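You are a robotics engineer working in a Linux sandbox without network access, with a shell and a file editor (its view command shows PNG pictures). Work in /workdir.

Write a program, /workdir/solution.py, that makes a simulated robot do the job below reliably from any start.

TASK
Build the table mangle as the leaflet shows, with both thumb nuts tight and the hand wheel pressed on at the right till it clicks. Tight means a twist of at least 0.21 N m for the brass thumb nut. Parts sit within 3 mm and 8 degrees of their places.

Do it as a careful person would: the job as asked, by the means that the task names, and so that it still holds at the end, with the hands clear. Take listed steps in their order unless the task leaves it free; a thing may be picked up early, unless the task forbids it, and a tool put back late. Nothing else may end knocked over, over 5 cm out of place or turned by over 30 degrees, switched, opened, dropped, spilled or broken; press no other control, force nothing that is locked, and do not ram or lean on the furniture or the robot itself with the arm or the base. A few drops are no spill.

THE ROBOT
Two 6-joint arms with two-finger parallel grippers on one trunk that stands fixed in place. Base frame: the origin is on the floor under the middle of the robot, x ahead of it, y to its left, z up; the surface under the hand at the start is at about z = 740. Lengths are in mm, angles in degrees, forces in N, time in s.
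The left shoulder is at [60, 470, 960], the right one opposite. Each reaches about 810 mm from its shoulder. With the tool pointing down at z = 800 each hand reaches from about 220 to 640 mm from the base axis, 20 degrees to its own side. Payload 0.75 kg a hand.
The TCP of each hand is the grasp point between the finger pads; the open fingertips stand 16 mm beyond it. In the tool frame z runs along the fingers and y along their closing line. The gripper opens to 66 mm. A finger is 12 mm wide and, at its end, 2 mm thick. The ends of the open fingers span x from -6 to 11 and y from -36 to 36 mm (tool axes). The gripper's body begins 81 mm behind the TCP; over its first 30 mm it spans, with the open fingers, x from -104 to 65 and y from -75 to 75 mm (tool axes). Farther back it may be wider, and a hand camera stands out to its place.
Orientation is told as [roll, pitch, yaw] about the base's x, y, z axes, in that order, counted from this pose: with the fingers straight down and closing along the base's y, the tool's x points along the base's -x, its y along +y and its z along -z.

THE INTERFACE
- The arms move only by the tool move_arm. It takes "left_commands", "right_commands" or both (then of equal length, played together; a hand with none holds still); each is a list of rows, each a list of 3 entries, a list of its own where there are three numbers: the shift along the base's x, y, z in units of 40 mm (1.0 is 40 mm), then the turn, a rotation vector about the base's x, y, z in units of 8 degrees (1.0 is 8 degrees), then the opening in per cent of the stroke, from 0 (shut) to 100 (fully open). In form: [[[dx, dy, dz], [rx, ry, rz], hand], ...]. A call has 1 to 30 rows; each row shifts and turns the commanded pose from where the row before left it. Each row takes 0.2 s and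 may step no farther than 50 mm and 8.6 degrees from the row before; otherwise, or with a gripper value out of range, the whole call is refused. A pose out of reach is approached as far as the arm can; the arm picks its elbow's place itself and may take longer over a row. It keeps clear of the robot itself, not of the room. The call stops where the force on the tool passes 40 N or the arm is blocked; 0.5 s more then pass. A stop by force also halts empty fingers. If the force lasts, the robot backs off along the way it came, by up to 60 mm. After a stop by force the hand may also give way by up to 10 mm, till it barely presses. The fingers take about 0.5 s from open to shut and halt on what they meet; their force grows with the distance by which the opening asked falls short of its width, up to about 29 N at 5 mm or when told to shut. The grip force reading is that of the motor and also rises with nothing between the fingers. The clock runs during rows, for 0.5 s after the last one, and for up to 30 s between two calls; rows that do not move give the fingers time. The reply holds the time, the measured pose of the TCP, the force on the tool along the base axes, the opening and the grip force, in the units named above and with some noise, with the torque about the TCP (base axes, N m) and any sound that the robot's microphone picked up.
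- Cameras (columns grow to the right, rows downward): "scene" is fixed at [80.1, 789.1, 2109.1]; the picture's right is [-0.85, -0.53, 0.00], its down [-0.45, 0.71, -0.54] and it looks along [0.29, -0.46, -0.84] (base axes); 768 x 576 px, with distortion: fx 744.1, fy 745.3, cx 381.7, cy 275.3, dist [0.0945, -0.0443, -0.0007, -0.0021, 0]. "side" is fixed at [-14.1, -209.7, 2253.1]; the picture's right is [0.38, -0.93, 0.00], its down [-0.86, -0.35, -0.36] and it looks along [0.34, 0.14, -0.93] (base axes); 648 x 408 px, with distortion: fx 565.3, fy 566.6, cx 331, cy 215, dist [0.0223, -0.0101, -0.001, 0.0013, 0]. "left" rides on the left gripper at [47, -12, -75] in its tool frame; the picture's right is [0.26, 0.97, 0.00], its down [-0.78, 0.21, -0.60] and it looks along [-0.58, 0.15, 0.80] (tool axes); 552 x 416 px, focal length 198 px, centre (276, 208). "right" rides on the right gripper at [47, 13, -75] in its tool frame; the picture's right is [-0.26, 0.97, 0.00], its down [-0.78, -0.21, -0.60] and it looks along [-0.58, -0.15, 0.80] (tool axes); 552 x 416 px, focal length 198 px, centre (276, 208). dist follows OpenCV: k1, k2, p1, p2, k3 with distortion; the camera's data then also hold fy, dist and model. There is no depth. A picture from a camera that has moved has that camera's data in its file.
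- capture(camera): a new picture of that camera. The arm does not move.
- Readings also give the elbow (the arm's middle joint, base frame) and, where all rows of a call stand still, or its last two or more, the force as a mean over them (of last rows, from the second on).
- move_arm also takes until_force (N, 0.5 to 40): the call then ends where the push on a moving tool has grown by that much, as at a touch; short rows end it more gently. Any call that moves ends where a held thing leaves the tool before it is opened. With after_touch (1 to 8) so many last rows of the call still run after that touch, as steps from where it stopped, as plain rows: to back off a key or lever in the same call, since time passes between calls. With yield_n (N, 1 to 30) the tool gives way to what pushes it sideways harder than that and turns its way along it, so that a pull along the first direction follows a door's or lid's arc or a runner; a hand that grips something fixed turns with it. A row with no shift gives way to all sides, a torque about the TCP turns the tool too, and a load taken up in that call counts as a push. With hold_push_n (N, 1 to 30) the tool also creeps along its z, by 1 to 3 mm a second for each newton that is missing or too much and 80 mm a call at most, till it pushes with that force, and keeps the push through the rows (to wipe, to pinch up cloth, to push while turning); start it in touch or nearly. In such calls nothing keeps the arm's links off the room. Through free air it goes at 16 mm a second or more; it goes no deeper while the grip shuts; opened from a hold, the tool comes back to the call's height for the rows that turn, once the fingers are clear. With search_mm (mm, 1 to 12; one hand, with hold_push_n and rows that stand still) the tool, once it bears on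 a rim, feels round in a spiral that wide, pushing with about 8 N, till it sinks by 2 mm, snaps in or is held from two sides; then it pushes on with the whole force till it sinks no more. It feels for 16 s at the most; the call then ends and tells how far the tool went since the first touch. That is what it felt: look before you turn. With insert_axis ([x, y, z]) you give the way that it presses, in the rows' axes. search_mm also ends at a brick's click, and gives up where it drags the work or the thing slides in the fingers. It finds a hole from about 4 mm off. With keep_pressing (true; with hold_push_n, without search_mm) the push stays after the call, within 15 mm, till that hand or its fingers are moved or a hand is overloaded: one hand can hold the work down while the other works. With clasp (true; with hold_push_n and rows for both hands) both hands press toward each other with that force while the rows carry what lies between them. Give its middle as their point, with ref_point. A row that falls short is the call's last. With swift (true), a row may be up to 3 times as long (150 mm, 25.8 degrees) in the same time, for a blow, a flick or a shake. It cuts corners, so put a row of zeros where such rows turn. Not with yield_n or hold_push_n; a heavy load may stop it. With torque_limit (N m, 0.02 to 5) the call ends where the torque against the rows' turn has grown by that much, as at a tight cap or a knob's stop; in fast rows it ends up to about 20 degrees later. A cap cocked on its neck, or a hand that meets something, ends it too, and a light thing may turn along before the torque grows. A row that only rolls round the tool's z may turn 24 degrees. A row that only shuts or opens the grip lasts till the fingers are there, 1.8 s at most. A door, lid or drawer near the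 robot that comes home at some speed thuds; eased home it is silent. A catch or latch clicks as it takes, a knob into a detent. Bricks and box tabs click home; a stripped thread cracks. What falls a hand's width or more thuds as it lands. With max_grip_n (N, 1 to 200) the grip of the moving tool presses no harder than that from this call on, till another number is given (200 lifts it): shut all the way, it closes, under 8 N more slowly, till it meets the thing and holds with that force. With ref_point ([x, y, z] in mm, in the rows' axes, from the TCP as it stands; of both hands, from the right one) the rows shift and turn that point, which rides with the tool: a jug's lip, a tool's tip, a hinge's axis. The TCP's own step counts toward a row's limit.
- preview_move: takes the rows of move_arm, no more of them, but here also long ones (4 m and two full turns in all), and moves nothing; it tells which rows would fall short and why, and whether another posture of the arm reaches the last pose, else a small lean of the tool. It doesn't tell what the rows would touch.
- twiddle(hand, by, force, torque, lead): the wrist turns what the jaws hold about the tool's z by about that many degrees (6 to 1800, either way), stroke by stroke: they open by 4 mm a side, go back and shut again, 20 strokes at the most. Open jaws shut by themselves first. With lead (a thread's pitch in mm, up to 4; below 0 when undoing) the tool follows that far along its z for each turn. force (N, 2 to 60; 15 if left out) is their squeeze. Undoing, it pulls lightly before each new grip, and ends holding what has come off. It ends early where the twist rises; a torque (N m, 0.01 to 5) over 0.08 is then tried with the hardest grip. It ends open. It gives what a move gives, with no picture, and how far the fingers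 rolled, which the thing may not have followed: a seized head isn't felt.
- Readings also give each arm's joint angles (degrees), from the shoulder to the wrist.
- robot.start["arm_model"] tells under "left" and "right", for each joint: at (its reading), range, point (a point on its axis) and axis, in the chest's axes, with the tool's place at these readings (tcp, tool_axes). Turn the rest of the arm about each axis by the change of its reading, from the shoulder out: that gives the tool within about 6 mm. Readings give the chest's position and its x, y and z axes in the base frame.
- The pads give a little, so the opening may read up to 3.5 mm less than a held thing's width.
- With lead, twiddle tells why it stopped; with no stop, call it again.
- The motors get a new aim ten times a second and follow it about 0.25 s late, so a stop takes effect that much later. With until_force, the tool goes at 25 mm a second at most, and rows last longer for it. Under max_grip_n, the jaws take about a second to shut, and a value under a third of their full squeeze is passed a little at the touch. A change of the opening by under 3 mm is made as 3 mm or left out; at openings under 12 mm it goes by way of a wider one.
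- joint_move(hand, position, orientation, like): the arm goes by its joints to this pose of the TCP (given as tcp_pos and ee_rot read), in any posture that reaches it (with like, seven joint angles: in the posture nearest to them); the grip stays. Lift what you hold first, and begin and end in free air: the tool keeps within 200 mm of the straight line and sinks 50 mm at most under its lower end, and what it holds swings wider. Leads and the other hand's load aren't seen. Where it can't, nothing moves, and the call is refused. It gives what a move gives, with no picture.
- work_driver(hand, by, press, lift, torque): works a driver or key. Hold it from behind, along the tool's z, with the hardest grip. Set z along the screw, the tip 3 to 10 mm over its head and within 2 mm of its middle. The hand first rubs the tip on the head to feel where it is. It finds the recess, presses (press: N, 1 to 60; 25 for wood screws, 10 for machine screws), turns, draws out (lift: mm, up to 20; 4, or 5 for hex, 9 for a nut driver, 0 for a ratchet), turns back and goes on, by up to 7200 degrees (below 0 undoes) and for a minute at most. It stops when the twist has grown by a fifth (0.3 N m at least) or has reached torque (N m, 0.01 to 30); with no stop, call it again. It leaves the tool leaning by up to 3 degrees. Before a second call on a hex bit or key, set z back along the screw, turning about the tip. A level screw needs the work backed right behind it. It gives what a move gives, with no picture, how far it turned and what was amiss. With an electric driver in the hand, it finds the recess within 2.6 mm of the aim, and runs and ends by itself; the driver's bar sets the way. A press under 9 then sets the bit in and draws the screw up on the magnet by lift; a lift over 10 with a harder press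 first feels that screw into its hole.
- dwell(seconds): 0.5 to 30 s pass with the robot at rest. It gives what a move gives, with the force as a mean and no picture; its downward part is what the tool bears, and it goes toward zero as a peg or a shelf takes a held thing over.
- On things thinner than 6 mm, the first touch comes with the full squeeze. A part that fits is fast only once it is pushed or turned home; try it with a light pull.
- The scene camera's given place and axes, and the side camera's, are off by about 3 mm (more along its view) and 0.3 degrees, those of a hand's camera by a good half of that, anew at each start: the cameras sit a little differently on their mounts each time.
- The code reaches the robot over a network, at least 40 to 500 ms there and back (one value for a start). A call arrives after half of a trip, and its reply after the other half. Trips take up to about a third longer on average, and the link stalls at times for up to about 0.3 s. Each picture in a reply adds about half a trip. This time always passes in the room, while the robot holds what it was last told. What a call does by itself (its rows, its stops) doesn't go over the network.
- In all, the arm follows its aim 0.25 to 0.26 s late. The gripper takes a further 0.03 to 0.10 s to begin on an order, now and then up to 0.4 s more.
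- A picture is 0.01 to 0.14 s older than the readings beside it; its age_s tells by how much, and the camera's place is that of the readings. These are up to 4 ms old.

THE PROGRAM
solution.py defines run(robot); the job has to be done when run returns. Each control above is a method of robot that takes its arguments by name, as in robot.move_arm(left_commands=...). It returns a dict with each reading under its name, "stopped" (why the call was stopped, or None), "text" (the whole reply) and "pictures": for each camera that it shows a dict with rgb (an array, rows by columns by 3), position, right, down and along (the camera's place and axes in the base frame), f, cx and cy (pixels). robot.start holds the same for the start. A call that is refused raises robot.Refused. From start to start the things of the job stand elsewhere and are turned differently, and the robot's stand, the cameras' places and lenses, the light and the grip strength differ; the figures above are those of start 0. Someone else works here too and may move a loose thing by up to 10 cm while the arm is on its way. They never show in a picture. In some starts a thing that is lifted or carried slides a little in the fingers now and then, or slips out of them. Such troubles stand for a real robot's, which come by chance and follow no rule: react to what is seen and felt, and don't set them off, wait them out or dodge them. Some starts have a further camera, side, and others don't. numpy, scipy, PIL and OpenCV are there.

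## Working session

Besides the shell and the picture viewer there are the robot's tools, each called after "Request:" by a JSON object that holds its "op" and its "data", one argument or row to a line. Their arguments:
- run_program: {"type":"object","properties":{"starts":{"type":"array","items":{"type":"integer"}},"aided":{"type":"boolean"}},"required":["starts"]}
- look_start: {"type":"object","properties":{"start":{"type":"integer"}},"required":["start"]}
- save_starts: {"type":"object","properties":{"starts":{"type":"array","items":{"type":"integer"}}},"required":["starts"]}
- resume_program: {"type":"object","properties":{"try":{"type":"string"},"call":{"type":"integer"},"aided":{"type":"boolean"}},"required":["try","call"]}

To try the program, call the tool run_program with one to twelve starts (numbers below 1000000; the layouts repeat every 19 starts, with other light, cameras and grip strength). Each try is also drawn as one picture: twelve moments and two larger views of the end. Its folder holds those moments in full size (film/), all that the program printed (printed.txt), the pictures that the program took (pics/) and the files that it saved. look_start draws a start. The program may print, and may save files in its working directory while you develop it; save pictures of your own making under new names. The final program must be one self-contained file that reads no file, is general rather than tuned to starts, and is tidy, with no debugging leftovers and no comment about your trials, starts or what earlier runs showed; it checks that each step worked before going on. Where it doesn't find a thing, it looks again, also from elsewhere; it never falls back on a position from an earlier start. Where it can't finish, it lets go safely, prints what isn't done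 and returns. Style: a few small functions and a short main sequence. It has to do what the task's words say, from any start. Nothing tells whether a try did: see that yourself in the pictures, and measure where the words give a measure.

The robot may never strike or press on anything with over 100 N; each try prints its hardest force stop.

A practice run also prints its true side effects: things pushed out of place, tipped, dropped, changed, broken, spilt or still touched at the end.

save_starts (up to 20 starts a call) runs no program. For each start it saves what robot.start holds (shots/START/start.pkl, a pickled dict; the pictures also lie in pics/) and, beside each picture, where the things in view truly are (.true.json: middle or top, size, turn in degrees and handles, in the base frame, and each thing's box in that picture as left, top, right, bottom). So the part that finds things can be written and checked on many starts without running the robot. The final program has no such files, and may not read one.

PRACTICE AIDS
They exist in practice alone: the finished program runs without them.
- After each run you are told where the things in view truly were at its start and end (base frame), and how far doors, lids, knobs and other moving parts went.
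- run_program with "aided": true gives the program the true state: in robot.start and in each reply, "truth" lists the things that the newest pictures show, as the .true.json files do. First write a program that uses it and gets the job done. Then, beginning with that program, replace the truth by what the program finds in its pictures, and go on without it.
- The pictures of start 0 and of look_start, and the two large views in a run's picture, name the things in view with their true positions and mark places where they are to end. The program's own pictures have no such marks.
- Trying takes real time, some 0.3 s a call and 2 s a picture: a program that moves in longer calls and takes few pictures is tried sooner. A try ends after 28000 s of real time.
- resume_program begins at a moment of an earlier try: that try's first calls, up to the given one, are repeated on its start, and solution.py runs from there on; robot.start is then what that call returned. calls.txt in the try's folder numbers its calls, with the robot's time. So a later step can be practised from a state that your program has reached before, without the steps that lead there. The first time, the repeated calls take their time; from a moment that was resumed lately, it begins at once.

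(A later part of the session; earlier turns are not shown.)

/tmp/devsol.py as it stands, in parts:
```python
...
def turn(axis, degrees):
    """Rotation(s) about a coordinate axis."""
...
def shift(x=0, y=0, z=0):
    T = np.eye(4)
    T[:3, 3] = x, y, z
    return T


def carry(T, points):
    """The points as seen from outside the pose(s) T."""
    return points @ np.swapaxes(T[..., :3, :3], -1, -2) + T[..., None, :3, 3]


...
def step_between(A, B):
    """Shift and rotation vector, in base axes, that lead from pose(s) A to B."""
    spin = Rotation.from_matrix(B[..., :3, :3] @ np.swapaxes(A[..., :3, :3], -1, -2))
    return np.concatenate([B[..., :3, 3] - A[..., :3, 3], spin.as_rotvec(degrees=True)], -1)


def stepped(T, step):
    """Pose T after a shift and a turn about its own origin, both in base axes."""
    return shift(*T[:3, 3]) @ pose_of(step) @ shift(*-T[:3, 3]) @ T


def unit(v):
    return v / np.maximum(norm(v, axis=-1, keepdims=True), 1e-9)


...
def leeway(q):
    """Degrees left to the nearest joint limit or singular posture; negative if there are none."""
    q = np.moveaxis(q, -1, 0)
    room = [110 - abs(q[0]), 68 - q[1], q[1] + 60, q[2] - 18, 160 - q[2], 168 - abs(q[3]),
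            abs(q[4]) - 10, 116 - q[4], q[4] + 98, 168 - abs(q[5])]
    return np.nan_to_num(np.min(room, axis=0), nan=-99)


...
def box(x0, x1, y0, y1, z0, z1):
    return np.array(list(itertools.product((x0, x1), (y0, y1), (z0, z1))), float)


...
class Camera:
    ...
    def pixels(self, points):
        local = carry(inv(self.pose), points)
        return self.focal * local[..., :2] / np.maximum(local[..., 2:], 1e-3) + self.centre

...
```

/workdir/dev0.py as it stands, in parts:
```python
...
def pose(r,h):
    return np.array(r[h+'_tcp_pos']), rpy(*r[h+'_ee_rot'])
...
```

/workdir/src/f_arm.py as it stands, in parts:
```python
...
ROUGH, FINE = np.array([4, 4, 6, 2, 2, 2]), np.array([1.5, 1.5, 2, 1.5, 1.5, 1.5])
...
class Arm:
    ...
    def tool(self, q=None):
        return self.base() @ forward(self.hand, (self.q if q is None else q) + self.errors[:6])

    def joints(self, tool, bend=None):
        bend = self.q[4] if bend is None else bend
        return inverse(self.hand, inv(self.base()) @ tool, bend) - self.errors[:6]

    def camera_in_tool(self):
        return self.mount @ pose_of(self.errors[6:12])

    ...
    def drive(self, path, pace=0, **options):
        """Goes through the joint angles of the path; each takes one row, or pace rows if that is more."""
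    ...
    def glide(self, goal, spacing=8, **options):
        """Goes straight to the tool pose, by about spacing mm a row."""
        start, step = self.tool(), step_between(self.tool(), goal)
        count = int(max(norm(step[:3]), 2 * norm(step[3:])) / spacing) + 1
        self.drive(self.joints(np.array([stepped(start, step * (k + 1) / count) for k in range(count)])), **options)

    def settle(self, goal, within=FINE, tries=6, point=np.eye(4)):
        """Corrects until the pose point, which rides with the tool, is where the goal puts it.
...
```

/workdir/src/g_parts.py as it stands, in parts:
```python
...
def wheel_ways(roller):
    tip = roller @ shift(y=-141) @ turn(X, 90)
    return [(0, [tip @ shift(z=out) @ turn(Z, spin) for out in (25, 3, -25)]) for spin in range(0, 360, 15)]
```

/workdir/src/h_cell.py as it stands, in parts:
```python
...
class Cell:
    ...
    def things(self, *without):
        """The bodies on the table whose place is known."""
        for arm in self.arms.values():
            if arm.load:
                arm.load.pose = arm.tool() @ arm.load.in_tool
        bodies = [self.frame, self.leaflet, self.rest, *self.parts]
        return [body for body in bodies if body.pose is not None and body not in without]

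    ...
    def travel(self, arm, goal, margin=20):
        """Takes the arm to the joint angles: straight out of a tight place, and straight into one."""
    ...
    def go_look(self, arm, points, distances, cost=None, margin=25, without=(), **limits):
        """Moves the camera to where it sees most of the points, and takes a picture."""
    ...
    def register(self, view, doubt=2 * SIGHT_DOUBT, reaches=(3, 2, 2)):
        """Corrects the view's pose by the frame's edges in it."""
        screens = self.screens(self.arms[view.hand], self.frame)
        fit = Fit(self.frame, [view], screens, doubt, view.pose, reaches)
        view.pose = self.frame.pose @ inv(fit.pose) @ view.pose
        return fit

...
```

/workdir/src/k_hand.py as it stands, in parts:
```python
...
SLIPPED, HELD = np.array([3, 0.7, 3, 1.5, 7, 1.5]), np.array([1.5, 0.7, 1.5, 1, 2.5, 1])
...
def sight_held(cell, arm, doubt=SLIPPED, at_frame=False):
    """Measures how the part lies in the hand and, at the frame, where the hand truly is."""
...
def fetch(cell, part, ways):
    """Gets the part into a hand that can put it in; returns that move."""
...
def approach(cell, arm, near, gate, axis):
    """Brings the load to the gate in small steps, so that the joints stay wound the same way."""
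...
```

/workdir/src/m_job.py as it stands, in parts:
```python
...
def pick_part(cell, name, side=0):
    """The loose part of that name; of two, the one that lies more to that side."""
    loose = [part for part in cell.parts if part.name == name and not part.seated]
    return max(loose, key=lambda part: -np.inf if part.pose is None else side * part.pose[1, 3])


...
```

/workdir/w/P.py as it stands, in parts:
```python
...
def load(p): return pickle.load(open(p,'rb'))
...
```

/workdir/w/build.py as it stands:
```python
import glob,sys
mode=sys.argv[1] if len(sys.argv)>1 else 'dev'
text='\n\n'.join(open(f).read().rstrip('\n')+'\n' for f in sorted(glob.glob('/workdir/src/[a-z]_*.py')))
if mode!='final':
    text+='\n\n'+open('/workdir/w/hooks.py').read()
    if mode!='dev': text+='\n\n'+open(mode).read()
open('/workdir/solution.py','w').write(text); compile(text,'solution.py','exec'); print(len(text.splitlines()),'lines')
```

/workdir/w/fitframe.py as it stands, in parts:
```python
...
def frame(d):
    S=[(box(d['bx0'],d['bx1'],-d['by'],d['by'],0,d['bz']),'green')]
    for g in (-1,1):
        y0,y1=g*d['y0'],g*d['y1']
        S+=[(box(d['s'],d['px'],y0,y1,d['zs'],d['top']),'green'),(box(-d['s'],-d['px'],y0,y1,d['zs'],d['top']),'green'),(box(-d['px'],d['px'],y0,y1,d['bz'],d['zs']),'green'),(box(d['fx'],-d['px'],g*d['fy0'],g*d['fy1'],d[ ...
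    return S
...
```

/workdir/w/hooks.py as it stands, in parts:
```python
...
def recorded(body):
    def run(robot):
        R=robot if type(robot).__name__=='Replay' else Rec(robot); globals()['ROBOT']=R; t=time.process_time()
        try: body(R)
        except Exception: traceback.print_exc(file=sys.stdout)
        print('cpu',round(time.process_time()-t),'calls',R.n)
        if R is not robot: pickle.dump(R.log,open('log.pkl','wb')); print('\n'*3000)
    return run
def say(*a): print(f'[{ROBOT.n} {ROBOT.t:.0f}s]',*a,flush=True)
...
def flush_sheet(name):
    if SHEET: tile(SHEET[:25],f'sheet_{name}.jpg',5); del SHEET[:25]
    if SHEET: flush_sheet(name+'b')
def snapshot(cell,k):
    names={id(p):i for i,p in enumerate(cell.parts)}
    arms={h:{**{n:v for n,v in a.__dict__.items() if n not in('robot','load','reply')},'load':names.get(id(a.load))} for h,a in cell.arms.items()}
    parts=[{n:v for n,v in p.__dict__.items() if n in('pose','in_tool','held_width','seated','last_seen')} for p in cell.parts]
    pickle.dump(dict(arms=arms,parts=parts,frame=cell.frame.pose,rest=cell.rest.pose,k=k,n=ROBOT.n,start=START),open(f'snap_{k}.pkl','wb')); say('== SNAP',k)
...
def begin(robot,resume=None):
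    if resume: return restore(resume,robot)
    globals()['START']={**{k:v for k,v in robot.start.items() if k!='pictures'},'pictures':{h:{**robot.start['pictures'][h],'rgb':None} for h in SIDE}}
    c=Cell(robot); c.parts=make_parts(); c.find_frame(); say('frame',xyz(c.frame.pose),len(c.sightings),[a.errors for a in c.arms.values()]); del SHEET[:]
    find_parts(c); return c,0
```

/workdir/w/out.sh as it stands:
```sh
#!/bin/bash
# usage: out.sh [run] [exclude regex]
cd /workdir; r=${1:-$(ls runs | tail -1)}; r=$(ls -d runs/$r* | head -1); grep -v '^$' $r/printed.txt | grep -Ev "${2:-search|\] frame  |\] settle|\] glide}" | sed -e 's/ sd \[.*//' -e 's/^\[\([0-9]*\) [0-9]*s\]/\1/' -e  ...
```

```bash
cd /workdir && ls start0/pics runs/033_start20 runs/033_start20/film; w/out.sh 033 'search|\] settle|\] glide' | tail -80
```

```text
runs/033_start20:
calls.txt
film
film.png
log.pkl
pics
printed.txt
sheet_12.jpg
snap_12.pkl
snap_13.pkl
solution.py

runs/033_start20/film:
00_1066s.png
01_1126s.png
02_1190s.png
03_1256s.png
04_1323s.png
05_1395s.png
06_1548s.png
07_1630s.png
08_1717s.png
09_1808s.png
10_1903s.png
11_1936s.png

start0/pics:
000_left.json
000_left.png
000_right.json
000_right.png
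000_scene.json
000_scene.png
000_side.json
000_side.png
1291 == SNAP 12
1291 ===== feed board 0
1291 take:l c1.3 w42 t0 az-72v L23 z-0
1297 loose feed board left 0.90 116 [-0.5 -0.1 -0.4 0. 0. -0.3]
1299 loose feed board left 0.88 110 [-0.3 1.1 0.6 -0. -0. 0. ]
1301 width 41.2 41.6 33.4 [-0.3 0.1 -0.2 -0.1 0.3 0.2]
1303 held feed board left 0.91 106 [ 0.2 0.1 -0.1 -0.1 -0.3 0.1]
1303 pass:l c1.7 w42 t37 az-13v L39 z297 >pass:r c1.2 w12 t109 az49^ L28 z297
1307 held feed board left 0.83 96 [ 1. 0.7 0.5 -0. 0.1 0.1]
1316 loose feed board right 0.73 172 [ 0.3 -0.5 -0. -0.2 -2. 0.6]
1319 loose feed board right 0.61 133 [-0. -0.5 -0.3 0. -0.8 -0. ]
1321 width 11.2 11.5 32.7 [ 0.4 -1.1 0.8 -0.1 -0.4 -0.2]
1327 held feed board right 0.77 113 [-0.1 0. -0.3 -1.2 -0.1 0.8]
1327 put:r c4.9 w12 t86 az48v L0 z72
1331 held feed board right 0.79 115 [ 0.1 0.3 -0.1 0.2 -0. 0.1]
1331 frame right 0.45 81 [-0.1 0.2 -0.1 0. 0. 0.1]
1333 held feed board right 0.76 110 [-0.4 0.2 -0.2 -0.1 -0.2 -0. ]
1333 frame right 0.49 67 [ 0.4 0.2 -0.1 0. -0.1 -0.1]
1337 approach [-1.3 0.3 -1.7 -0.3 0. 0.1]
1341 approach [-0.9 -0.3 -1.6 -0.2 0. 0.1]
1342 slide 9.6 10.9 [ 0.4 -0.6 9.6 -0.2 -0. -0.2] [ 0.9 -0.8 0.1]
1343 slide 7.9 8.4 [-0.1 0.2 7.9 -0. -0.1 -0.2] [-0.8 -2.9 0.9]
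1344 slide 7.9 5.9 [ 0.3 0.4 7.9 0. -0.3 -0.2] [-2.1 -5.4 2.9]
1345 slide 8.2 3.4 [ 1.4 0.4 8.2 0.2 -0.6 -0.3] [-8.3 -9.8 4.8]
1346 slide 8.3 0.9 [ 1.1 0.5 8.3 0.3 -0.8 0.1] [-7.8 -9.6 4.9]
1347 slide 8.1 -1.6 [ 1.7 1. 8.1 0.4 -0.8 0.1] [-14.5 -19.6 9.7]
1350 held feed board right 0.72 105 [ 0.2 -0.1 -0.4 -0.4 -0.1 -0.1]
1350 frame right 0.46 65 [ 0.8 -0.2 0.1 -0.1 -0.2 -0.1]
1354 approach [-1.5 0.3 -1.8 -0.3 -0.3 0.1]
1358 approach [-0.7 -0. -1.7 -0.5 -0.3 -0.1]
1359 slide 9.6 10.8 [-1.1 0.5 9.6 -0.3 0.1 0. ] [-0.8 0.7 0.7]
1360 slide 8.4 8.3 [ 0.6 -0.3 8.4 -0.3 -0.1 0. ] [-1.3 0.4 0.9]
1361 slide 8.2 5.8 [ 0.6 -0.3 8.2 -0.1 -0.3 0. ] [-0.1 -0.6 1.7]
1362 slide 8.3 3.3 [ 1.1 -0.1 8.3 0.1 -0.9 -0. ] [-6.9 -7.1 4.7]
1363 slide 8.2 0.8 [ 1.3 0.1 8.2 0.4 -0.9 -0.1] [-13.6 -15.3 8.6]
1366 held feed board right 0.77 111 [-0.2 -0.2 -0. 0. -0.1 -0.4]
1366 frame right 0.50 68 [ 0. -0.4 0.1 0. -0. 0. ]
1370 approach [-1.2 0.9 -2.6 -0.4 0. 0. ]
1374 approach [-1.4 0.1 -1.5 -0.5 -0.3 0. ]
1378 approach [-1. 0.3 -2. -0.2 -0. -0. ]
1379 slide 11.6 10.5 [-0.8 1.1 11.6 -0.3 -0.4 0.1] [1.3 0. 0.3]
1380 slide 11.7 8.0 [-0.3 1.6 11.7 -0.1 -0.7 0.2] [ 0.6 -0.3 0.6]
1381 slide 11.9 5.5 [-0.2 1.6 11.9 -0. -1. 0.2] [0.6 2. 1.6]
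1382 slide 11.4 3.0 [ 1. 2. 11.4 0.1 -1.4 0. ] [-0.1 -0.7 4. ]
1383 slide 11.0 0.5 [ 0.9 2.1 11. -0. -1.5 0.1] [3.4 3.1 4.6]
1384 slide 10.7 -2.0 [ 1.4 2.4 10.7 0. -1.9 0. ] [-1.2 -2.1 6.4]
1385 slide 11.0 -4.5 [ 2.1 3.8 11. 0.1 -2.2 0.1] [-0.5 -1.4 6.1]
1386 slide 11.0 -7.0 [ 1.8 3.9 11. 0.2 -2.8 0.4] [4.2 5.1 7.4]
1387 slide 11.1 -9.5 [ 1.9 3.8 11.1 0.4 -2.6 0.2] [ 4.3 4.2 10.3]
1390 held feed board right 0.73 105 [ 0.4 0.7 -0.2 0.3 -0.1 -0.1]
1390 frame right 0.51 70 [ 0.5 -0.1 -0. 0. -0. 0. ]
1394 approach [-1.5 0.7 -1. -0.2 -0. 0.1]
1398 approach [-0.7 0.6 -1.3 -0.4 -0.2 -0. ]
1399 slide 10.4 11.2 [-0.8 0.8 10.4 -0.4 -0.3 0.2] [ 0.8 -0.3 -0.4]
1400 slide 9.3 8.7 [ 0.1 0.7 9.3 -0.3 -0.5 0.1] [1.1 1.6 0. ]
1401 slide 4.9 6.2 [-0.2 -0. 4.9 -0.3 -0.4 0.1] [ 1.4 0.5 -0.1]
1402 slide 3.5 3.7 [-0.7 0.2 3.5 -0.1 -0.1 0.2] [ 1.3 -0.1 -0.3]
1403 slide 0.2 1.2 [-0.8 0.9 0.2 -0.1 -0.2 0. ] [-0.7 -0.2 0.8]
1404 held feed board right 0.79 107 [-0.1 -0.4 0.2 0.4 0. -0. ]
1404 frame right 0.49 61 [ 0.2 0. 0.4 0.3 -0.2 0. ]
1404 misfit [2.7 0.8]
1408 frame right 0.45 125 [-0.5 0.4 -0.6 -0.1 0.2 -0.1]
1408 seat feed board right 0.77 67 [-1.3 -3. 0.8 -0.1 0.3 -0. ]
1408 seated False
1408 == SNAP 13
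cpu 82 calls 1408
```

View /workdir/start0/pics/000_scene.png

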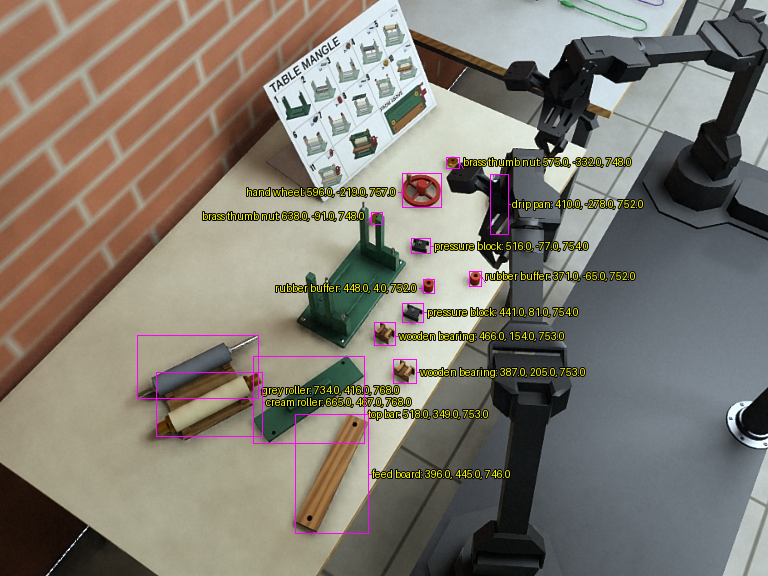

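```bash
cd /workdir && cat > w/cur.py <<'EOF'
def job(robot):
    c,k=begin(robot,'/workdir/runs/033_start20/snap_13.pkl')
    part=pick_part(c,'hand wheel'); ways=[(cost,c.frame.pose@np.array(w)) for cost,w in wheel_ways(shift(z=70))]
    try:
        move=fetch(c,part,ways)
        arm,(hover,gate,end)=move.arm,move.way
        c.travel(arm, arm.joints(hover @ move.grip, move.bend))
        v=sight_held(c, arm, at_frame=True)
        arm.settle(hover @ inv(part.in_tool), ROUGH, point=part.in_tool)
        v=sight_held(c, arm, at_frame=True)
        say(arm.q, hover, part.in_tool)
        pickle.dump(move.way,open('way.pkl','wb'))
        snapshot(c,20)
        cv2.imwrite('hover.png',cv2.resize(v.rgb[...,::-1].astype(np.uint8),None,fx=2.5,fy=2.5,interpolation=cv2.INTER_CUBIC))
        L=c.arms['left']
        v=c.go_look(L,carry(c.frame.pose,box(-10,10,-170,-110,60,80)),(120,200))
        cv2.imwrite('left.png',cv2.resize(v.rgb[...,::-1].astype(np.uint8),None,fx=2.5,fy=2.5,interpolation=cv2.INTER_CUBIC))
        snapshot(c,21)
    finally: flush_sheet('w')
run=recorded(job)
EOF
python w/build.py w/cur.py
```

```text
1728 lines
```

Request:
{"op": "resume_program", "data": {
  "try": "033_start20",
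  "call": 1408
}}

```text
start 20: the program ran to its end; ended at 1964 s after 22 calls; force stops 0; side effects: mangle wheel is still touched; picture: runs/034_start20/film.png
truly, at the start (base frame, mm): drip pan middle [412.0, -161.0, 752.0], turned -107.0 degrees; wooden bearing middle [413.0, 309.0, 753.0], turned -79.0 degrees; pressure block middle [469.0, 88.0, 754.0], turned -125.0 degrees; rubber buffer middle [412.0, 21.0, 752.0], turned -70.0 degrees; wooden bearing middle [423.0, 239.0, 753.0], turned -70.0 degrees; pressure block middle [463.0, 170.0, 754.0], turned -108.0 degrees; rubber buffer middle [471.0, -40.0, 752.0], turned -72.0 degrees; grey roller middle [694.0, 465.0, 768.0], turned -152.0 degrees; cream roller middle [612.0, 438.0, 768.0], turned 28.0 degrees; top bar middle [491.0, 451.0, 753.0], turned -91.0 degrees; feed board middle [385.0, 477.0, 746.0], turned -81.0 degrees; brass thumb nut middle [562.0, -89.0, 748.0], turned -70.0 degrees; brass thumb nut middle [502.0, -142.0, 748.0], turned -125.0 degrees; hand wheel middle [596.0, -208.0, 757.0], turned -103.0 degrees
truly, at the end (base frame, mm): drip pan middle [591.0, 147.0, 764.0], turned -90.0 degrees; wooden bearing middle [590.0, 245.0, 803.0], turned -90.0 degrees; pressure block middle [590.0, 55.0, 876.0], turned -90.0 degrees; wooden bearing middle [590.0, 55.0, 803.0], turned -90.0 degrees; pressure block middle [590.0, 246.0, 876.0], turned 90.0 degrees; rubber buffer middle [590.0, 54.0, 893.0], turned -45.0 degrees; grey roller middle [591.0, 136.0, 810.0], turned 0.0 degrees; cream roller middle [589.0, 149.0, 849.0], turned 0.0 degrees; top bar middle [589.0, 151.0, 920.0], turned -90.0 degrees; feed board middle [538.0, 149.0, 814.0], turned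 -90.0 degrees; brass thumb nut middle [570.0, 245.0, 924.0], turned 36.0 degrees; brass thumb nut middle [609.0, 55.0, 924.0], turned -94.0 degrees; hand wheel middle [589.0, -31.0, 809.0], turned -179.0 degrees; mangle leaflet middle [811.0, -235.0, 873.0], turned -92.0 degrees
```

```bash
cd /workdir && w/out.sh 034 'XXXX'; ls runs/034_start20
```

```text
1408 take:r c0.5 w23 t36 az-13^ L18 z-2
1417 loose hand wheel right 0.76 426 [-0.1 -0. 0.3 0. -0.2 -0.2]
1417 settle [ 0.3 -0.2 5.5 -0.3 -0.2 0.1]
1418 glide [-0.2 -0.7 -0.7 -0.2 -0.1 -0.1]
1419 loose hand wheel right 0.80 375 [ 0.2 -0.1 0.1 0. -0. -0.1]
1420 settle [ 0.4 -0.5 -0.5 0.1 0. -0.2]
1421 width 23.2 23.4 32.7 [-0.7 -0.9 -0.5 0. 0.2 -0.2]
1423 held hand wheel right 0.78 319 [ 0.3 0.5 0.5 0.3 0.1 -0.1]
1423 put:r c1.0 w23 t65 az63v L9 z70
1424 REFUSED joint_move it found no way there; nothing moved [ 32.2 47.4 0. 76. -58.8 8.7 -41.4]
1428 held hand wheel right 0.69 285 [-0.4 -0. -0.2 0. -0. 0.2]
1428 frame right 0.70 64 [ 0.8 -0.4 -0.4 0. 0. -0. ]
1429 held hand wheel right 0.71 293 [ 0.5 -0.4 -0.3 0.1 -0.1 0.1]
1429 frame right 0.68 65 [ 0.4 0. -0.3 -0. -0.1 -0.1]
1429 [ 30.6 54.7 73.9 -70.9 -30.7 4.1] [[ 0.7 0.7 -0. 589.4]
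 [ -0. -0. -1. -19.5]
 [ -0.7 0.7 0. 809.9]
 [ 0. 0. 0. 1. ]] [[ 0.8 0. 0.6 -11.4]
 [ 0. -1. 0. -0. ]
 [ 0.6 -0. -0.8 24.5]
 [ 0. 0. 0. 1. ]]
1429 == SNAP 20
Traceback (most recent call last):
 File "solution.py", line 1665, in run
 try: body(R)
 ~~~~^^^
 File "solution.py", line 1724, in job
 v=c.go_look(L,carry(c.frame.pose,box(-10,10,-170,-110,60,80)),(120,200))
 File "solution.py", line 980, in go_look
 raise Trouble(f'no place for the {arm.hand} camera to look from')
<run_path>.Trouble: no place for the left camera to look from
cpu 8 calls 1429
calls.txt
film
film.png
hover.png
log.pkl
pics
printed.txt
sheet_w.jpg
snap_20.pkl
solution.py
way.pkl
```

View /workdir/runs/034_start20/hover.png

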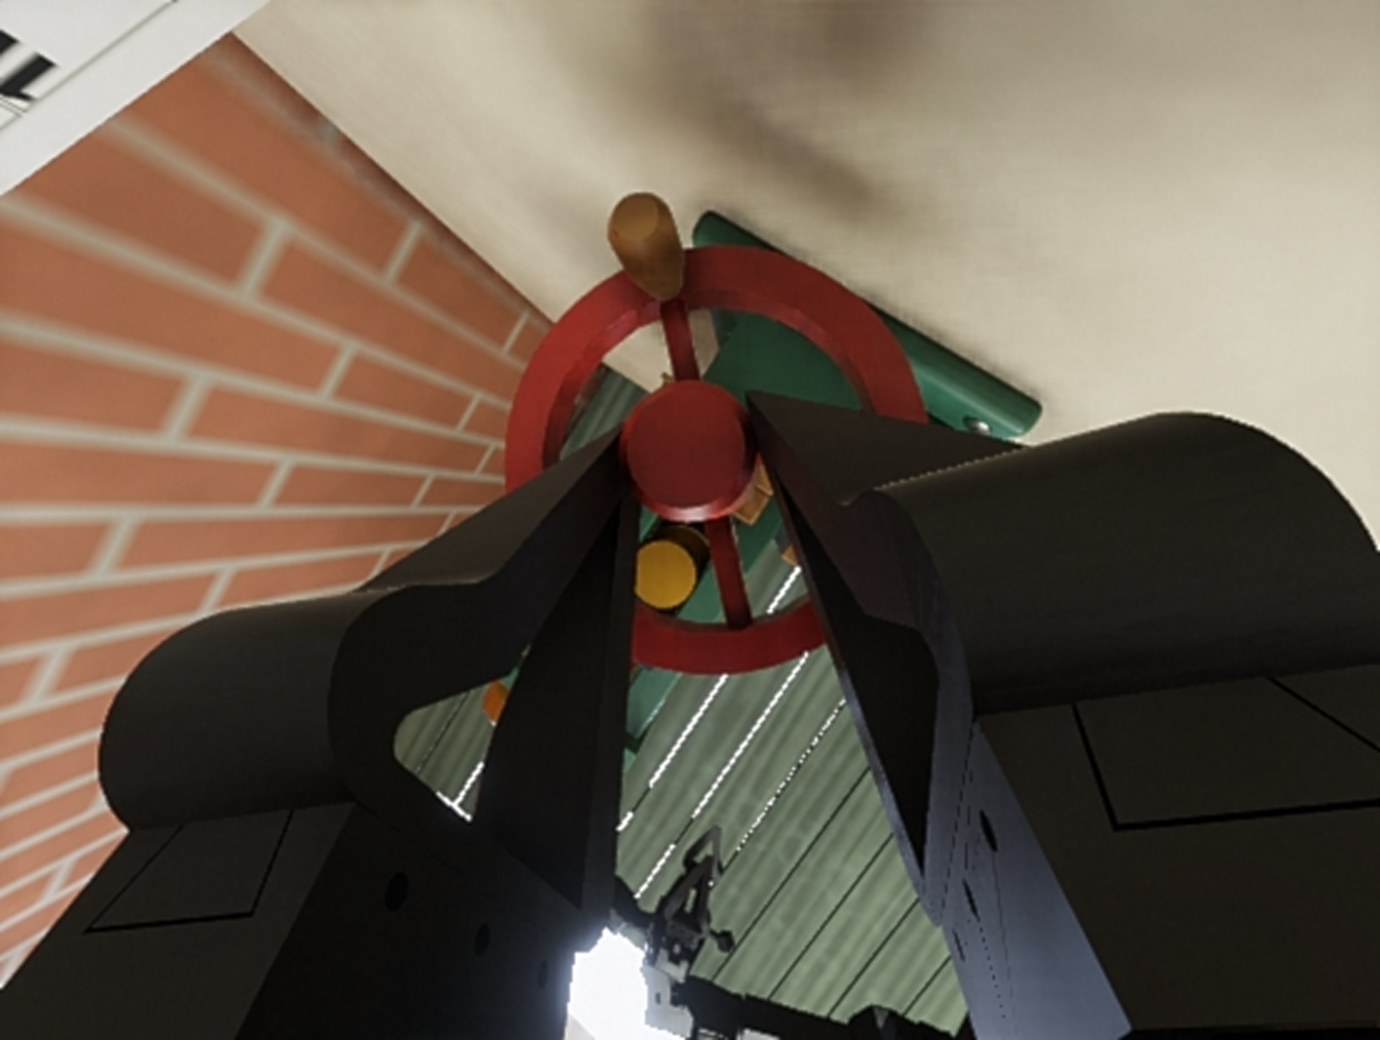

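View /workdir/runs/034_start20/left.png

```text
The path /workdir/runs/034_start20/left.png does not exist. Please provide a valid path.
```

```bash
cd /workdir && cat > w/cur.py <<'EOF'
def job(robot):
    c,k=begin(robot,'/workdir/runs/034_start20/snap_20.pkl')
    arm=c.arms['right']; part=arm.load; hover,gate,end=pickle.load(open('/workdir/runs/034_start20/way.pkl','rb'))
    try:
        axis=unit(end[:3,3]-gate[:3,3]); near=stepped(gate, 11 * step_between(gate, hover) / norm(hover[:3, 3] - gate[:3, 3]))
        arm.glide(near @ inv(part.in_tool)); sight_held(c,arm,HELD,at_frame=True)
        approach(c,arm,near,gate,axis)
        free=arm.force
        for d in np.arange(2,50,2.5):
            goal=shift(*d*axis)@gate
            arm.drive([arm.joints(goal@inv(part.in_tool))])
            say(d,step_between(gate,arm.tool()@part.in_tool),arm.force-free,arm.joints(goal@inv(part.in_tool))-arm.q,'click' in arm.reply['text'])
            if norm(arm.force-free)>18: break
        v=sight_held(c,arm,SLIPPED,at_frame=True); say(step_between(gate,arm.tool()@part.in_tool))
        say(arm.reply['text'])
        snapshot(c,21); pickle.dump((hover,gate,end,free),open('way.pkl','wb'))
    finally: flush_sheet('w')
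run=recorded(job)
EOF
python w/build.py w/cur.py
```

```text
1726 lines
```

Request:
{"op": "resume_program", "data": {
  "try": "034_start20",
  "call": 1429
}}

```text
start 20: the program ran to its end; ended at 1987 s after 26 calls; force stops 0; side effects: mangle wheel is still touched; picture: runs/035_start20/film.png
truly, at the start (base frame, mm): drip pan middle [412.0, -161.0, 752.0], turned -107.0 degrees; wooden bearing middle [413.0, 309.0, 753.0], turned -79.0 degrees; pressure block middle [469.0, 88.0, 754.0], turned -125.0 degrees; rubber buffer middle [412.0, 21.0, 752.0], turned -70.0 degrees; wooden bearing middle [423.0, 239.0, 753.0], turned -70.0 degrees; pressure block middle [463.0, 170.0, 754.0], turned -108.0 degrees; rubber buffer middle [471.0, -40.0, 752.0], turned -72.0 degrees; grey roller middle [694.0, 465.0, 768.0], turned -152.0 degrees; cream roller middle [612.0, 438.0, 768.0], turned 28.0 degrees; top bar middle [491.0, 451.0, 753.0], turned -91.0 degrees; feed board middle [385.0, 477.0, 746.0], turned -81.0 degrees; brass thumb nut middle [562.0, -89.0, 748.0], turned -70.0 degrees; brass thumb nut middle [502.0, -142.0, 748.0], turned -125.0 degrees; hand wheel middle [596.0, -208.0, 757.0], turned -103.0 degrees
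truly, at the end (base frame, mm): drip pan middle [591.0, 147.0, 764.0], turned -90.0 degrees; wooden bearing middle [590.0, 246.0, 803.0], turned -90.0 degrees; pressure block middle [590.0, 56.0, 876.0], turned -90.0 degrees; wooden bearing middle [591.0, 56.0, 803.0], turned -90.0 degrees; pressure block middle [590.0, 246.0, 876.0], turned 90.0 degrees; rubber buffer middle [590.0, 55.0, 894.0], turned -45.0 degrees; grey roller middle [591.0, 136.0, 810.0], turned 0.0 degrees; cream roller middle [589.0, 150.0, 850.0], turned 0.0 degrees; top bar middle [589.0, 151.0, 920.0], turned -90.0 degrees; feed board middle [538.0, 149.0, 814.0], turned -90.0 degrees; brass thumb nut middle [570.0, 245.0, 924.0], turned 36.0 degrees; brass thumb nut middle [609.0, 55.0, 924.0], turned -94.0 degrees; hand wheel middle [598.0, 0.0, 804.0], turned 176.0 degrees; mangle leaflet middle [811.0, -235.0, 873.0], turned -92.0 degrees
```

```bash
cd /workdir && w/out.sh 035 'XXXX'; ls runs/035_start20
```

```text
1431 held hand wheel right 0.69 284 [-0.4 0.4 0.4 -0.1 0.1 -0.1]
1431 frame right 0.65 68 [-0. -0. -0.1 0. -0.1 -0. ]
1435 approach [-0.1 -0.2 -2. -0.1 -0.1 -0.2]
1439 approach [-0.5 -0.8 -1.5 -0.2 -0.1 0. ]
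1443 approach [-0.2 -0.5 -1. -0.2 0. 0.2]
1444 2.0 [-0.5 1.3 -1.3 -0. 0.1 -0.1] [ 0. -0.8 0.4] [ 0. -0. -0.3 -0.4 -0. 0.4] False
1445 4.5 [ 0.6 3.5 -1.2 -0.4 -0.2 -0.1] [-0.4 -0.9 -0.1] [ 0. 0. -0.1 0.1 -0.3 0.2] False
1446 7.0 [ 0.9 4.6 -1.2 -0.4 -0.1 0.1] [-0.6 -2. 0.8] [ 0.2 0. -0.1 0.6 -0. -0.1] False
1447 9.5 [ 2.5 5.1 -1.3 -0.3 -0.2 -0.1] [-4.3 -5.1 2.6] [ 0.5 0. -0.2 0.3 0.2 0.3] False
1448 12.0 [ 3.3 6. -2.4 -0.4 -0.2 -0.2] [-3.7 -4.8 2.9] [ 0.6 -0. -0.3 0. 0.1 0.6] False
1449 14.5 [ 4.5 7. -3.4 -0.5 -0.3 -0.4] [-2.3 -5.2 0.6] [ 0.7 -0.1 -0.3 -0. 0.1 0.8] False
1450 17.0 [ 5.3 7.8 -4.2 -0.6 -0.2 -0.4] [-2.9 -5.5 1.1] [ 0.9 -0.1 -0.5 -0. 0.1 0.9] False
1451 19.5 [ 6.6 9.3 -5.1 -0.6 -0.2 -0.6] [-3. -5.9 1.8] [ 1. -0.2 -0.3 -0. -0. 0.8] False
1452 22.0 [ 7. 10.2 -5.7 -0.7 -0.2 -0.7] [-2.1 -5.6 -0.6] [ 1.1 -0.1 -0.6 -0.2 0. 1. ] False
1453 24.5 [ 7.7 11.3 -6.8 -0.8 -0. -0.8] [-5.8 -7.5 1.2] [ 1.2 -0.2 -0.6 -0. 0.1 0.9] False
1454 27.0 [ 8.6 11.9 -7.3 -1.1 -0.3 -0.7] [-12.2 -15.9 4.3] [ 1.4 -0.1 -0.7 0.4 0.1 1. ] False
1455 held hand wheel right 0.54 183 [ 0.7 0. 1.9 -0.8 -29.1 -0.2]
1455 frame right 0.50 69 [-0. -0.1 0.1 -0. 0.1 -0.1]
1455 [ 1.4 9.8 -0.5 18.9 0.2 20.5]
1455 t: 1987.0
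left_tcp_pos: [390.1, 469.9, 1199.3]
left_ee_rot: [0.1, -14.7, 0.0]
left_ft_force: [1.9, -0.1, 1.8]
left_wrist_torque: [0.04, -0.05, 0.01]
left_grip_width: 56.0
left_grip_force: 0.0
left_joint angles: [0.1, -9.8, 0.0, 74.7, -0.1, 100.4, 0.1]
left_elbow: [68.0, 469.8, 1265.8]
right_tcp_pos: [595.9, -13.9, 810.5]
right_ee_rot: [-59.3, -35.9, 132.1]
right_ft_force: [-14.8, -17.1, 4.4]
right_wrist_torque: [-0.08, 0.04, 0.22]
right_grip_width: 23.0
right_grip_force: 32.8
right_joint angles: [33.5, 59.5, 0.0, 64.5, -75.8, -25.9, 12.0]
right_elbow: [301.1, -311.1, 1061.0]
right joints allow a turn about the tool's z of: [160.0, -190.0]
chest position: [-0.3, -0.3, 960.0]
chest axes: [[1.0, 0.0, 0.0003], [0.0, 1.0, 0.0003], [-0.0003, -0.0003, 1.0]]
stops so far: 2
1455 == SNAP 21
cpu 4 calls 1455
calls.txt
film
film.png
log.pkl
pics
printed.txt
sheet_w.jpg
snap_21.pkl
solution.py
way.pkl
```

View /workdir/runs/035_start20/film.png

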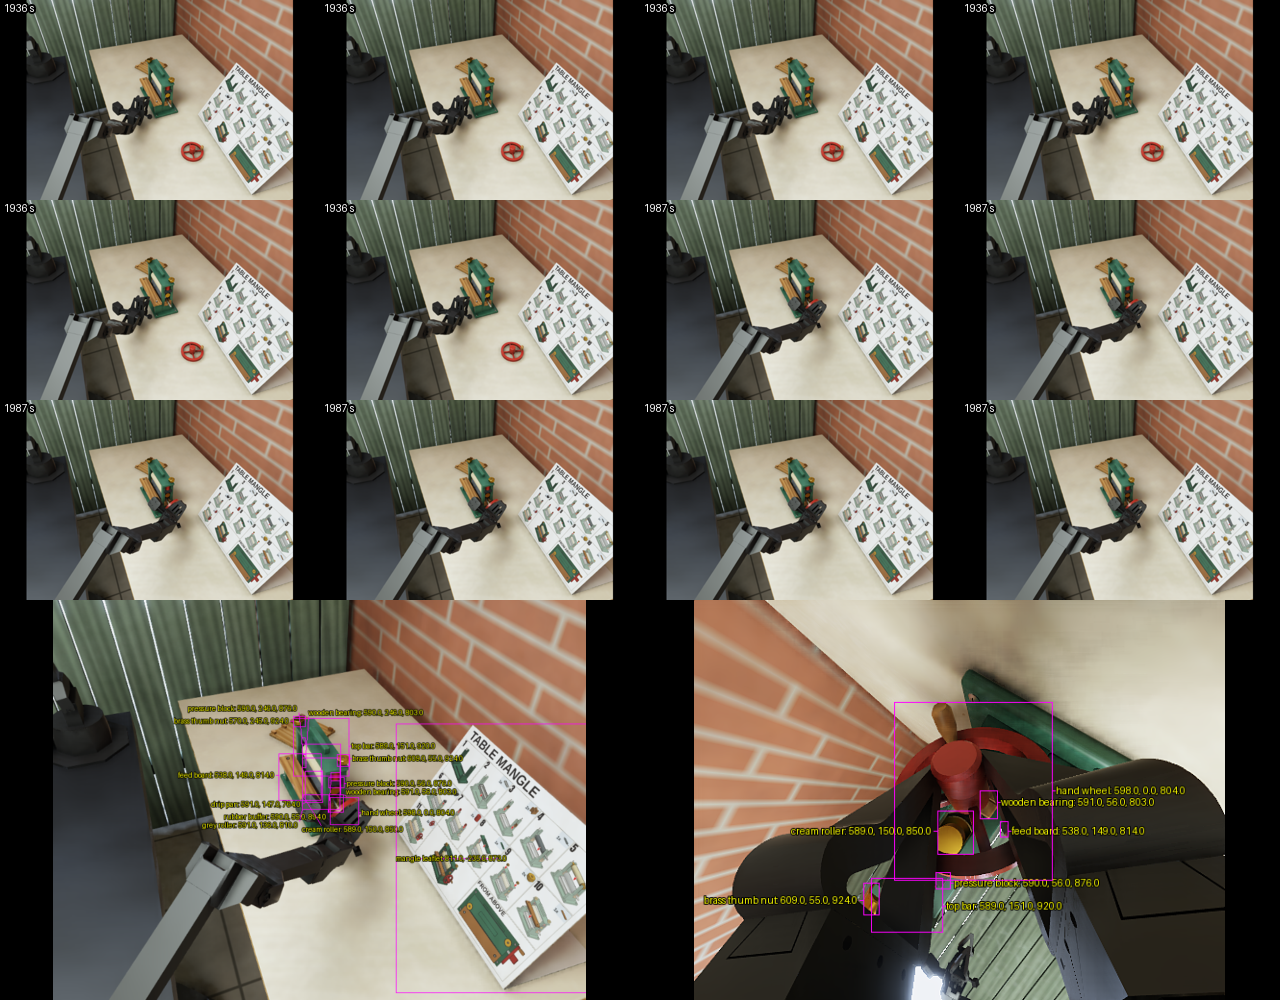

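```bash
cd /workdir && cat > w/cur.py <<'EOF'
def crop(v,p,name,r=70):
    u=v.pixels(p[None])[0].astype(int); im=np.pad(v.rgb[...,::-1].astype(np.uint8),((r,r),(r,r),(0,0)))[u[1]:u[1]+2*r,u[0]:u[0]+2*r]
    return cv2.resize(im,(490,490),interpolation=cv2.INTER_CUBIC)
def job(robot):
    c,k=begin(robot,'/workdir/runs/033_start20/snap_13.pkl')
    R,L=c.arms['right'],c.arms['left']; ims=[]
    try:
        tip=carry(c.frame.pose,np.array([[0,-136,70.]]))
        for d in ([0,-1,0.25],[-1,-0.3,0.3],[0,-0.5,1]):
            d=unit(np.array(d,float))
            v=c.go_look(R,tip+box(-8,8,-8,8,-8,8),(95,125),cost=lambda q:norm(unit((R.tool(q)@R.camera_in_tool())[:,:3,3]-tip)-d,axis=1),margin=10,count=20000,flattest=5)
            c.register(v); ims.append(crop(v,tip[0],'',45))
            pickle.dump(v,open(f'tip{len(ims)}.pkl','wb'))
        part=pick_part(c,'hand wheel'); ways=[(cost,c.frame.pose@np.array(w)) for cost,w in wheel_ways(shift(z=70))]
        move=fetch(c,part,ways)
        poses=np.array([shift(450,0,1080)@turn(Z,-20)@turn(X,100)@turn(Z,a) for a in range(0,360,15)])
        best=max(((leeway(q),tuple(q)) for b in (1,-1) for q in R.joints(poses@inv(part.in_tool),b)))
        c.travel(R,np.array(best[1])); c.things(); P=part.pose; snapshot(c,30)
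        for tilt in (0,0.35,-0.4):
            d=unit(-P[:3,2]+[0,0,tilt]); p=P[None,:3,3]
            v=c.go_look(L,p+box(-8,8,-8,8,-8,8),(105,125),cost=lambda q:norm(unit((L.tool(q)@L.camera_in_tool())[:,:3,3]-p)-d,axis=1),margin=10,count=40000,flattest=-30,steepest=40,without=[part])
            ims.append(crop(v,p[0],'',45)); pickle.dump((v,P),open(f'bore{len(ims)}.pkl','wb'))
    finally:
        flush_sheet('w'); ims+= [ims[0]*0]*(6-len(ims)); cv2.imwrite('look.png',np.vstack([np.hstack(ims[:3]),np.hstack(ims[3:])]))
run=recorded(job)
EOF
sed -i "s/pickle.dump(v,open(f'tip{len(ims)}.pkl','wb'))/pickle.dump(v.__dict__,open(f'tip{len(ims)}.pkl','wb'))/; s/pickle.dump((v,P),open/pickle.dump((v.__dict__,P),open/" w/cur.py
python w/build.py w/cur.py
```

```text
1733 lines
```

Request:
{"op": "resume_program", "data": {
  "try": "033_start20",
  "call": 1408
}}

```text
start 20: the program ran to its end; ended at 2012 s after 54 calls; force stops 0; side effects: mangle wheel is still touched; picture: runs/036_start20/film.png
truly, at the start (base frame, mm): drip pan middle [412.0, -161.0, 752.0], turned -107.0 degrees; wooden bearing middle [413.0, 309.0, 753.0], turned -79.0 degrees; pressure block middle [469.0, 88.0, 754.0], turned -125.0 degrees; rubber buffer middle [412.0, 21.0, 752.0], turned -70.0 degrees; wooden bearing middle [423.0, 239.0, 753.0], turned -70.0 degrees; pressure block middle [463.0, 170.0, 754.0], turned -108.0 degrees; rubber buffer middle [471.0, -40.0, 752.0], turned -72.0 degrees; grey roller middle [694.0, 465.0, 768.0], turned -152.0 degrees; cream roller middle [612.0, 438.0, 768.0], turned 28.0 degrees; top bar middle [491.0, 451.0, 753.0], turned -91.0 degrees; feed board middle [385.0, 477.0, 746.0], turned -81.0 degrees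; brass thumb nut middle [562.0, -89.0, 748.0], turned -70.0 degrees; brass thumb nut middle [502.0, -142.0, 748.0], turned -125.0 degrees; hand wheel middle [596.0, -208.0, 757.0], turned -103.0 degrees
truly, at the end (base frame, mm): drip pan middle [591.0, 147.0, 764.0], turned -90.0 degrees; wooden bearing middle [590.0, 245.0, 803.0], turned -90.0 degrees; pressure block middle [590.0, 55.0, 876.0], turned -90.0 degrees; wooden bearing middle [590.0, 55.0, 803.0], turned -90.0 degrees; pressure block middle [590.0, 246.0, 876.0], turned 90.0 degrees; rubber buffer middle [590.0, 54.0, 893.0], turned -45.0 degrees; grey roller middle [591.0, 136.0, 810.0], turned 0.0 degrees; cream roller middle [589.0, 149.0, 849.0], turned 0.0 degrees; top bar middle [589.0, 151.0, 920.0], turned -90.0 degrees; feed board middle [538.0, 149.0, 814.0], turned -90.0 degrees; brass thumb nut middle [570.0, 245.0, 924.0], turned 36.0 degrees; brass thumb nut middle [609.0, 55.0, 924.0], turned -94.0 degrees; hand wheel middle [444.0, -12.0, 1075.0], turned 167.0 degrees
```

View /workdir/runs/036_start20/look.png

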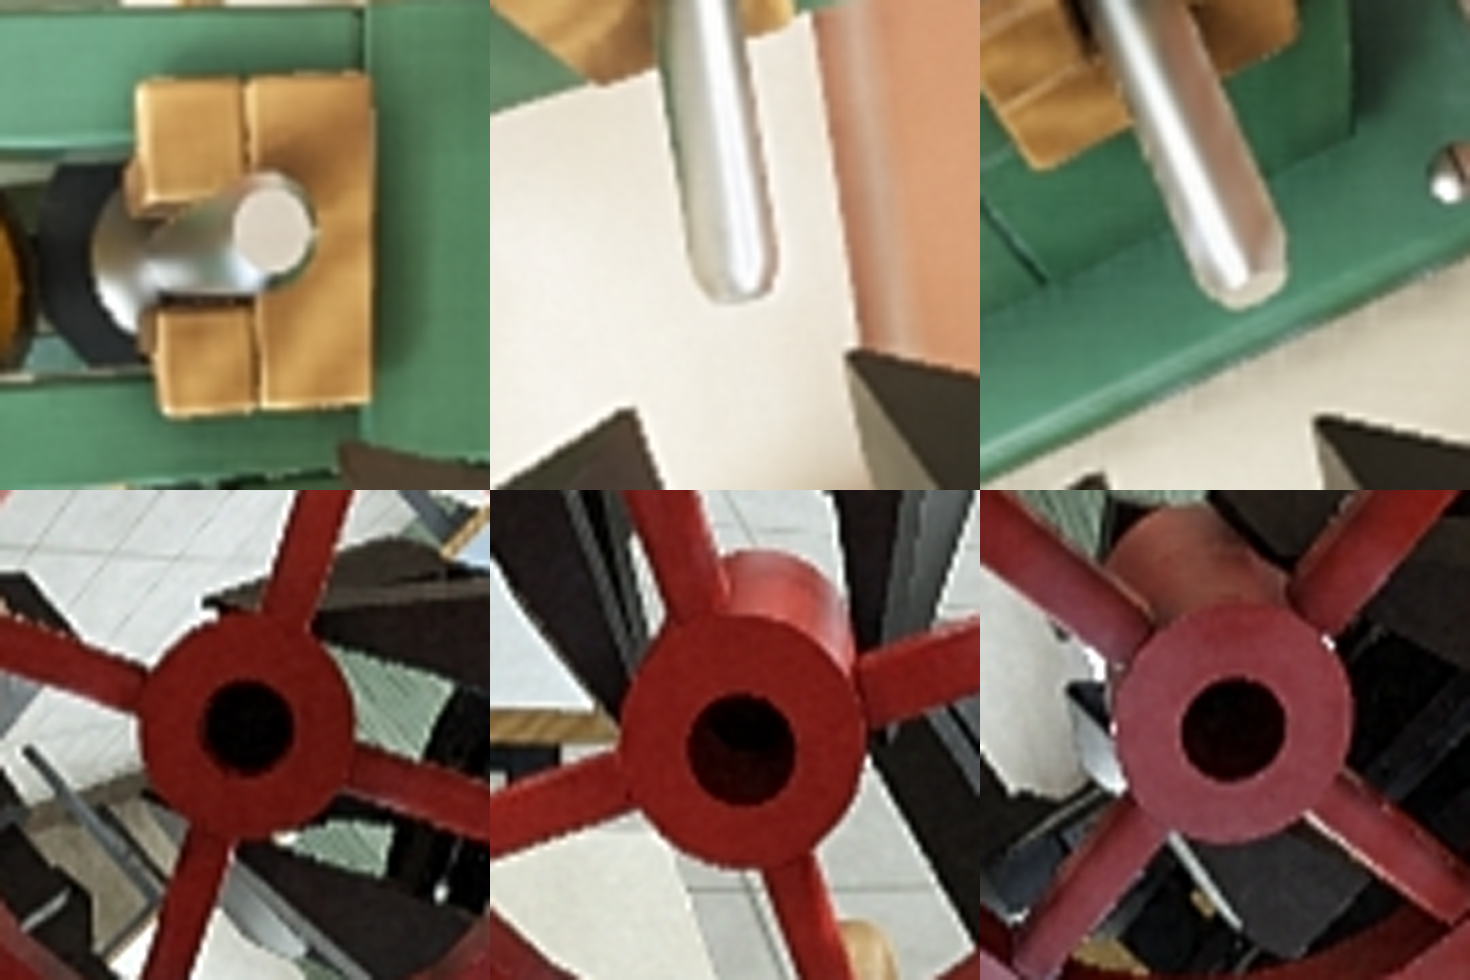

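```bash
cd /workdir && w/out.sh 036 'XXXX'
```

```text
1432 take:r c0.5 w23 t36 az-13^ L18 z-2
1439 loose hand wheel right 0.72 405 [-0.1 0. 0.3 0.1 -0.2 -0. ]
1439 settle [-2.1 0.8 2.2 0.3 -0.5 -0.4]
1440 glide [-0.3 0.9 0.1 0.1 -0.1 -0.1]
1441 loose hand wheel right 0.77 356 [-0.5 -0.2 0. 0. -0. -0.1]
1442 settle [ 0.2 -0.8 -0.6 0. -0.1 -0.2]
1443 width 23.2 23.4 33.0 [-0.4 -0.4 -0.8 0.1 0. -0.2]
1445 held hand wheel right 0.77 317 [ 0.1 0.6 -0.2 0. 0.2 0.2]
1445 put:r c1.0 w23 t66 az63v L8 z70
1445 REFUSED joint_move it found no way there; nothing moved [ 34.2 33. 0. 80.1 -70. 8.7 -6.2]
1449 == SNAP 30
cpu 9 calls 1461
```

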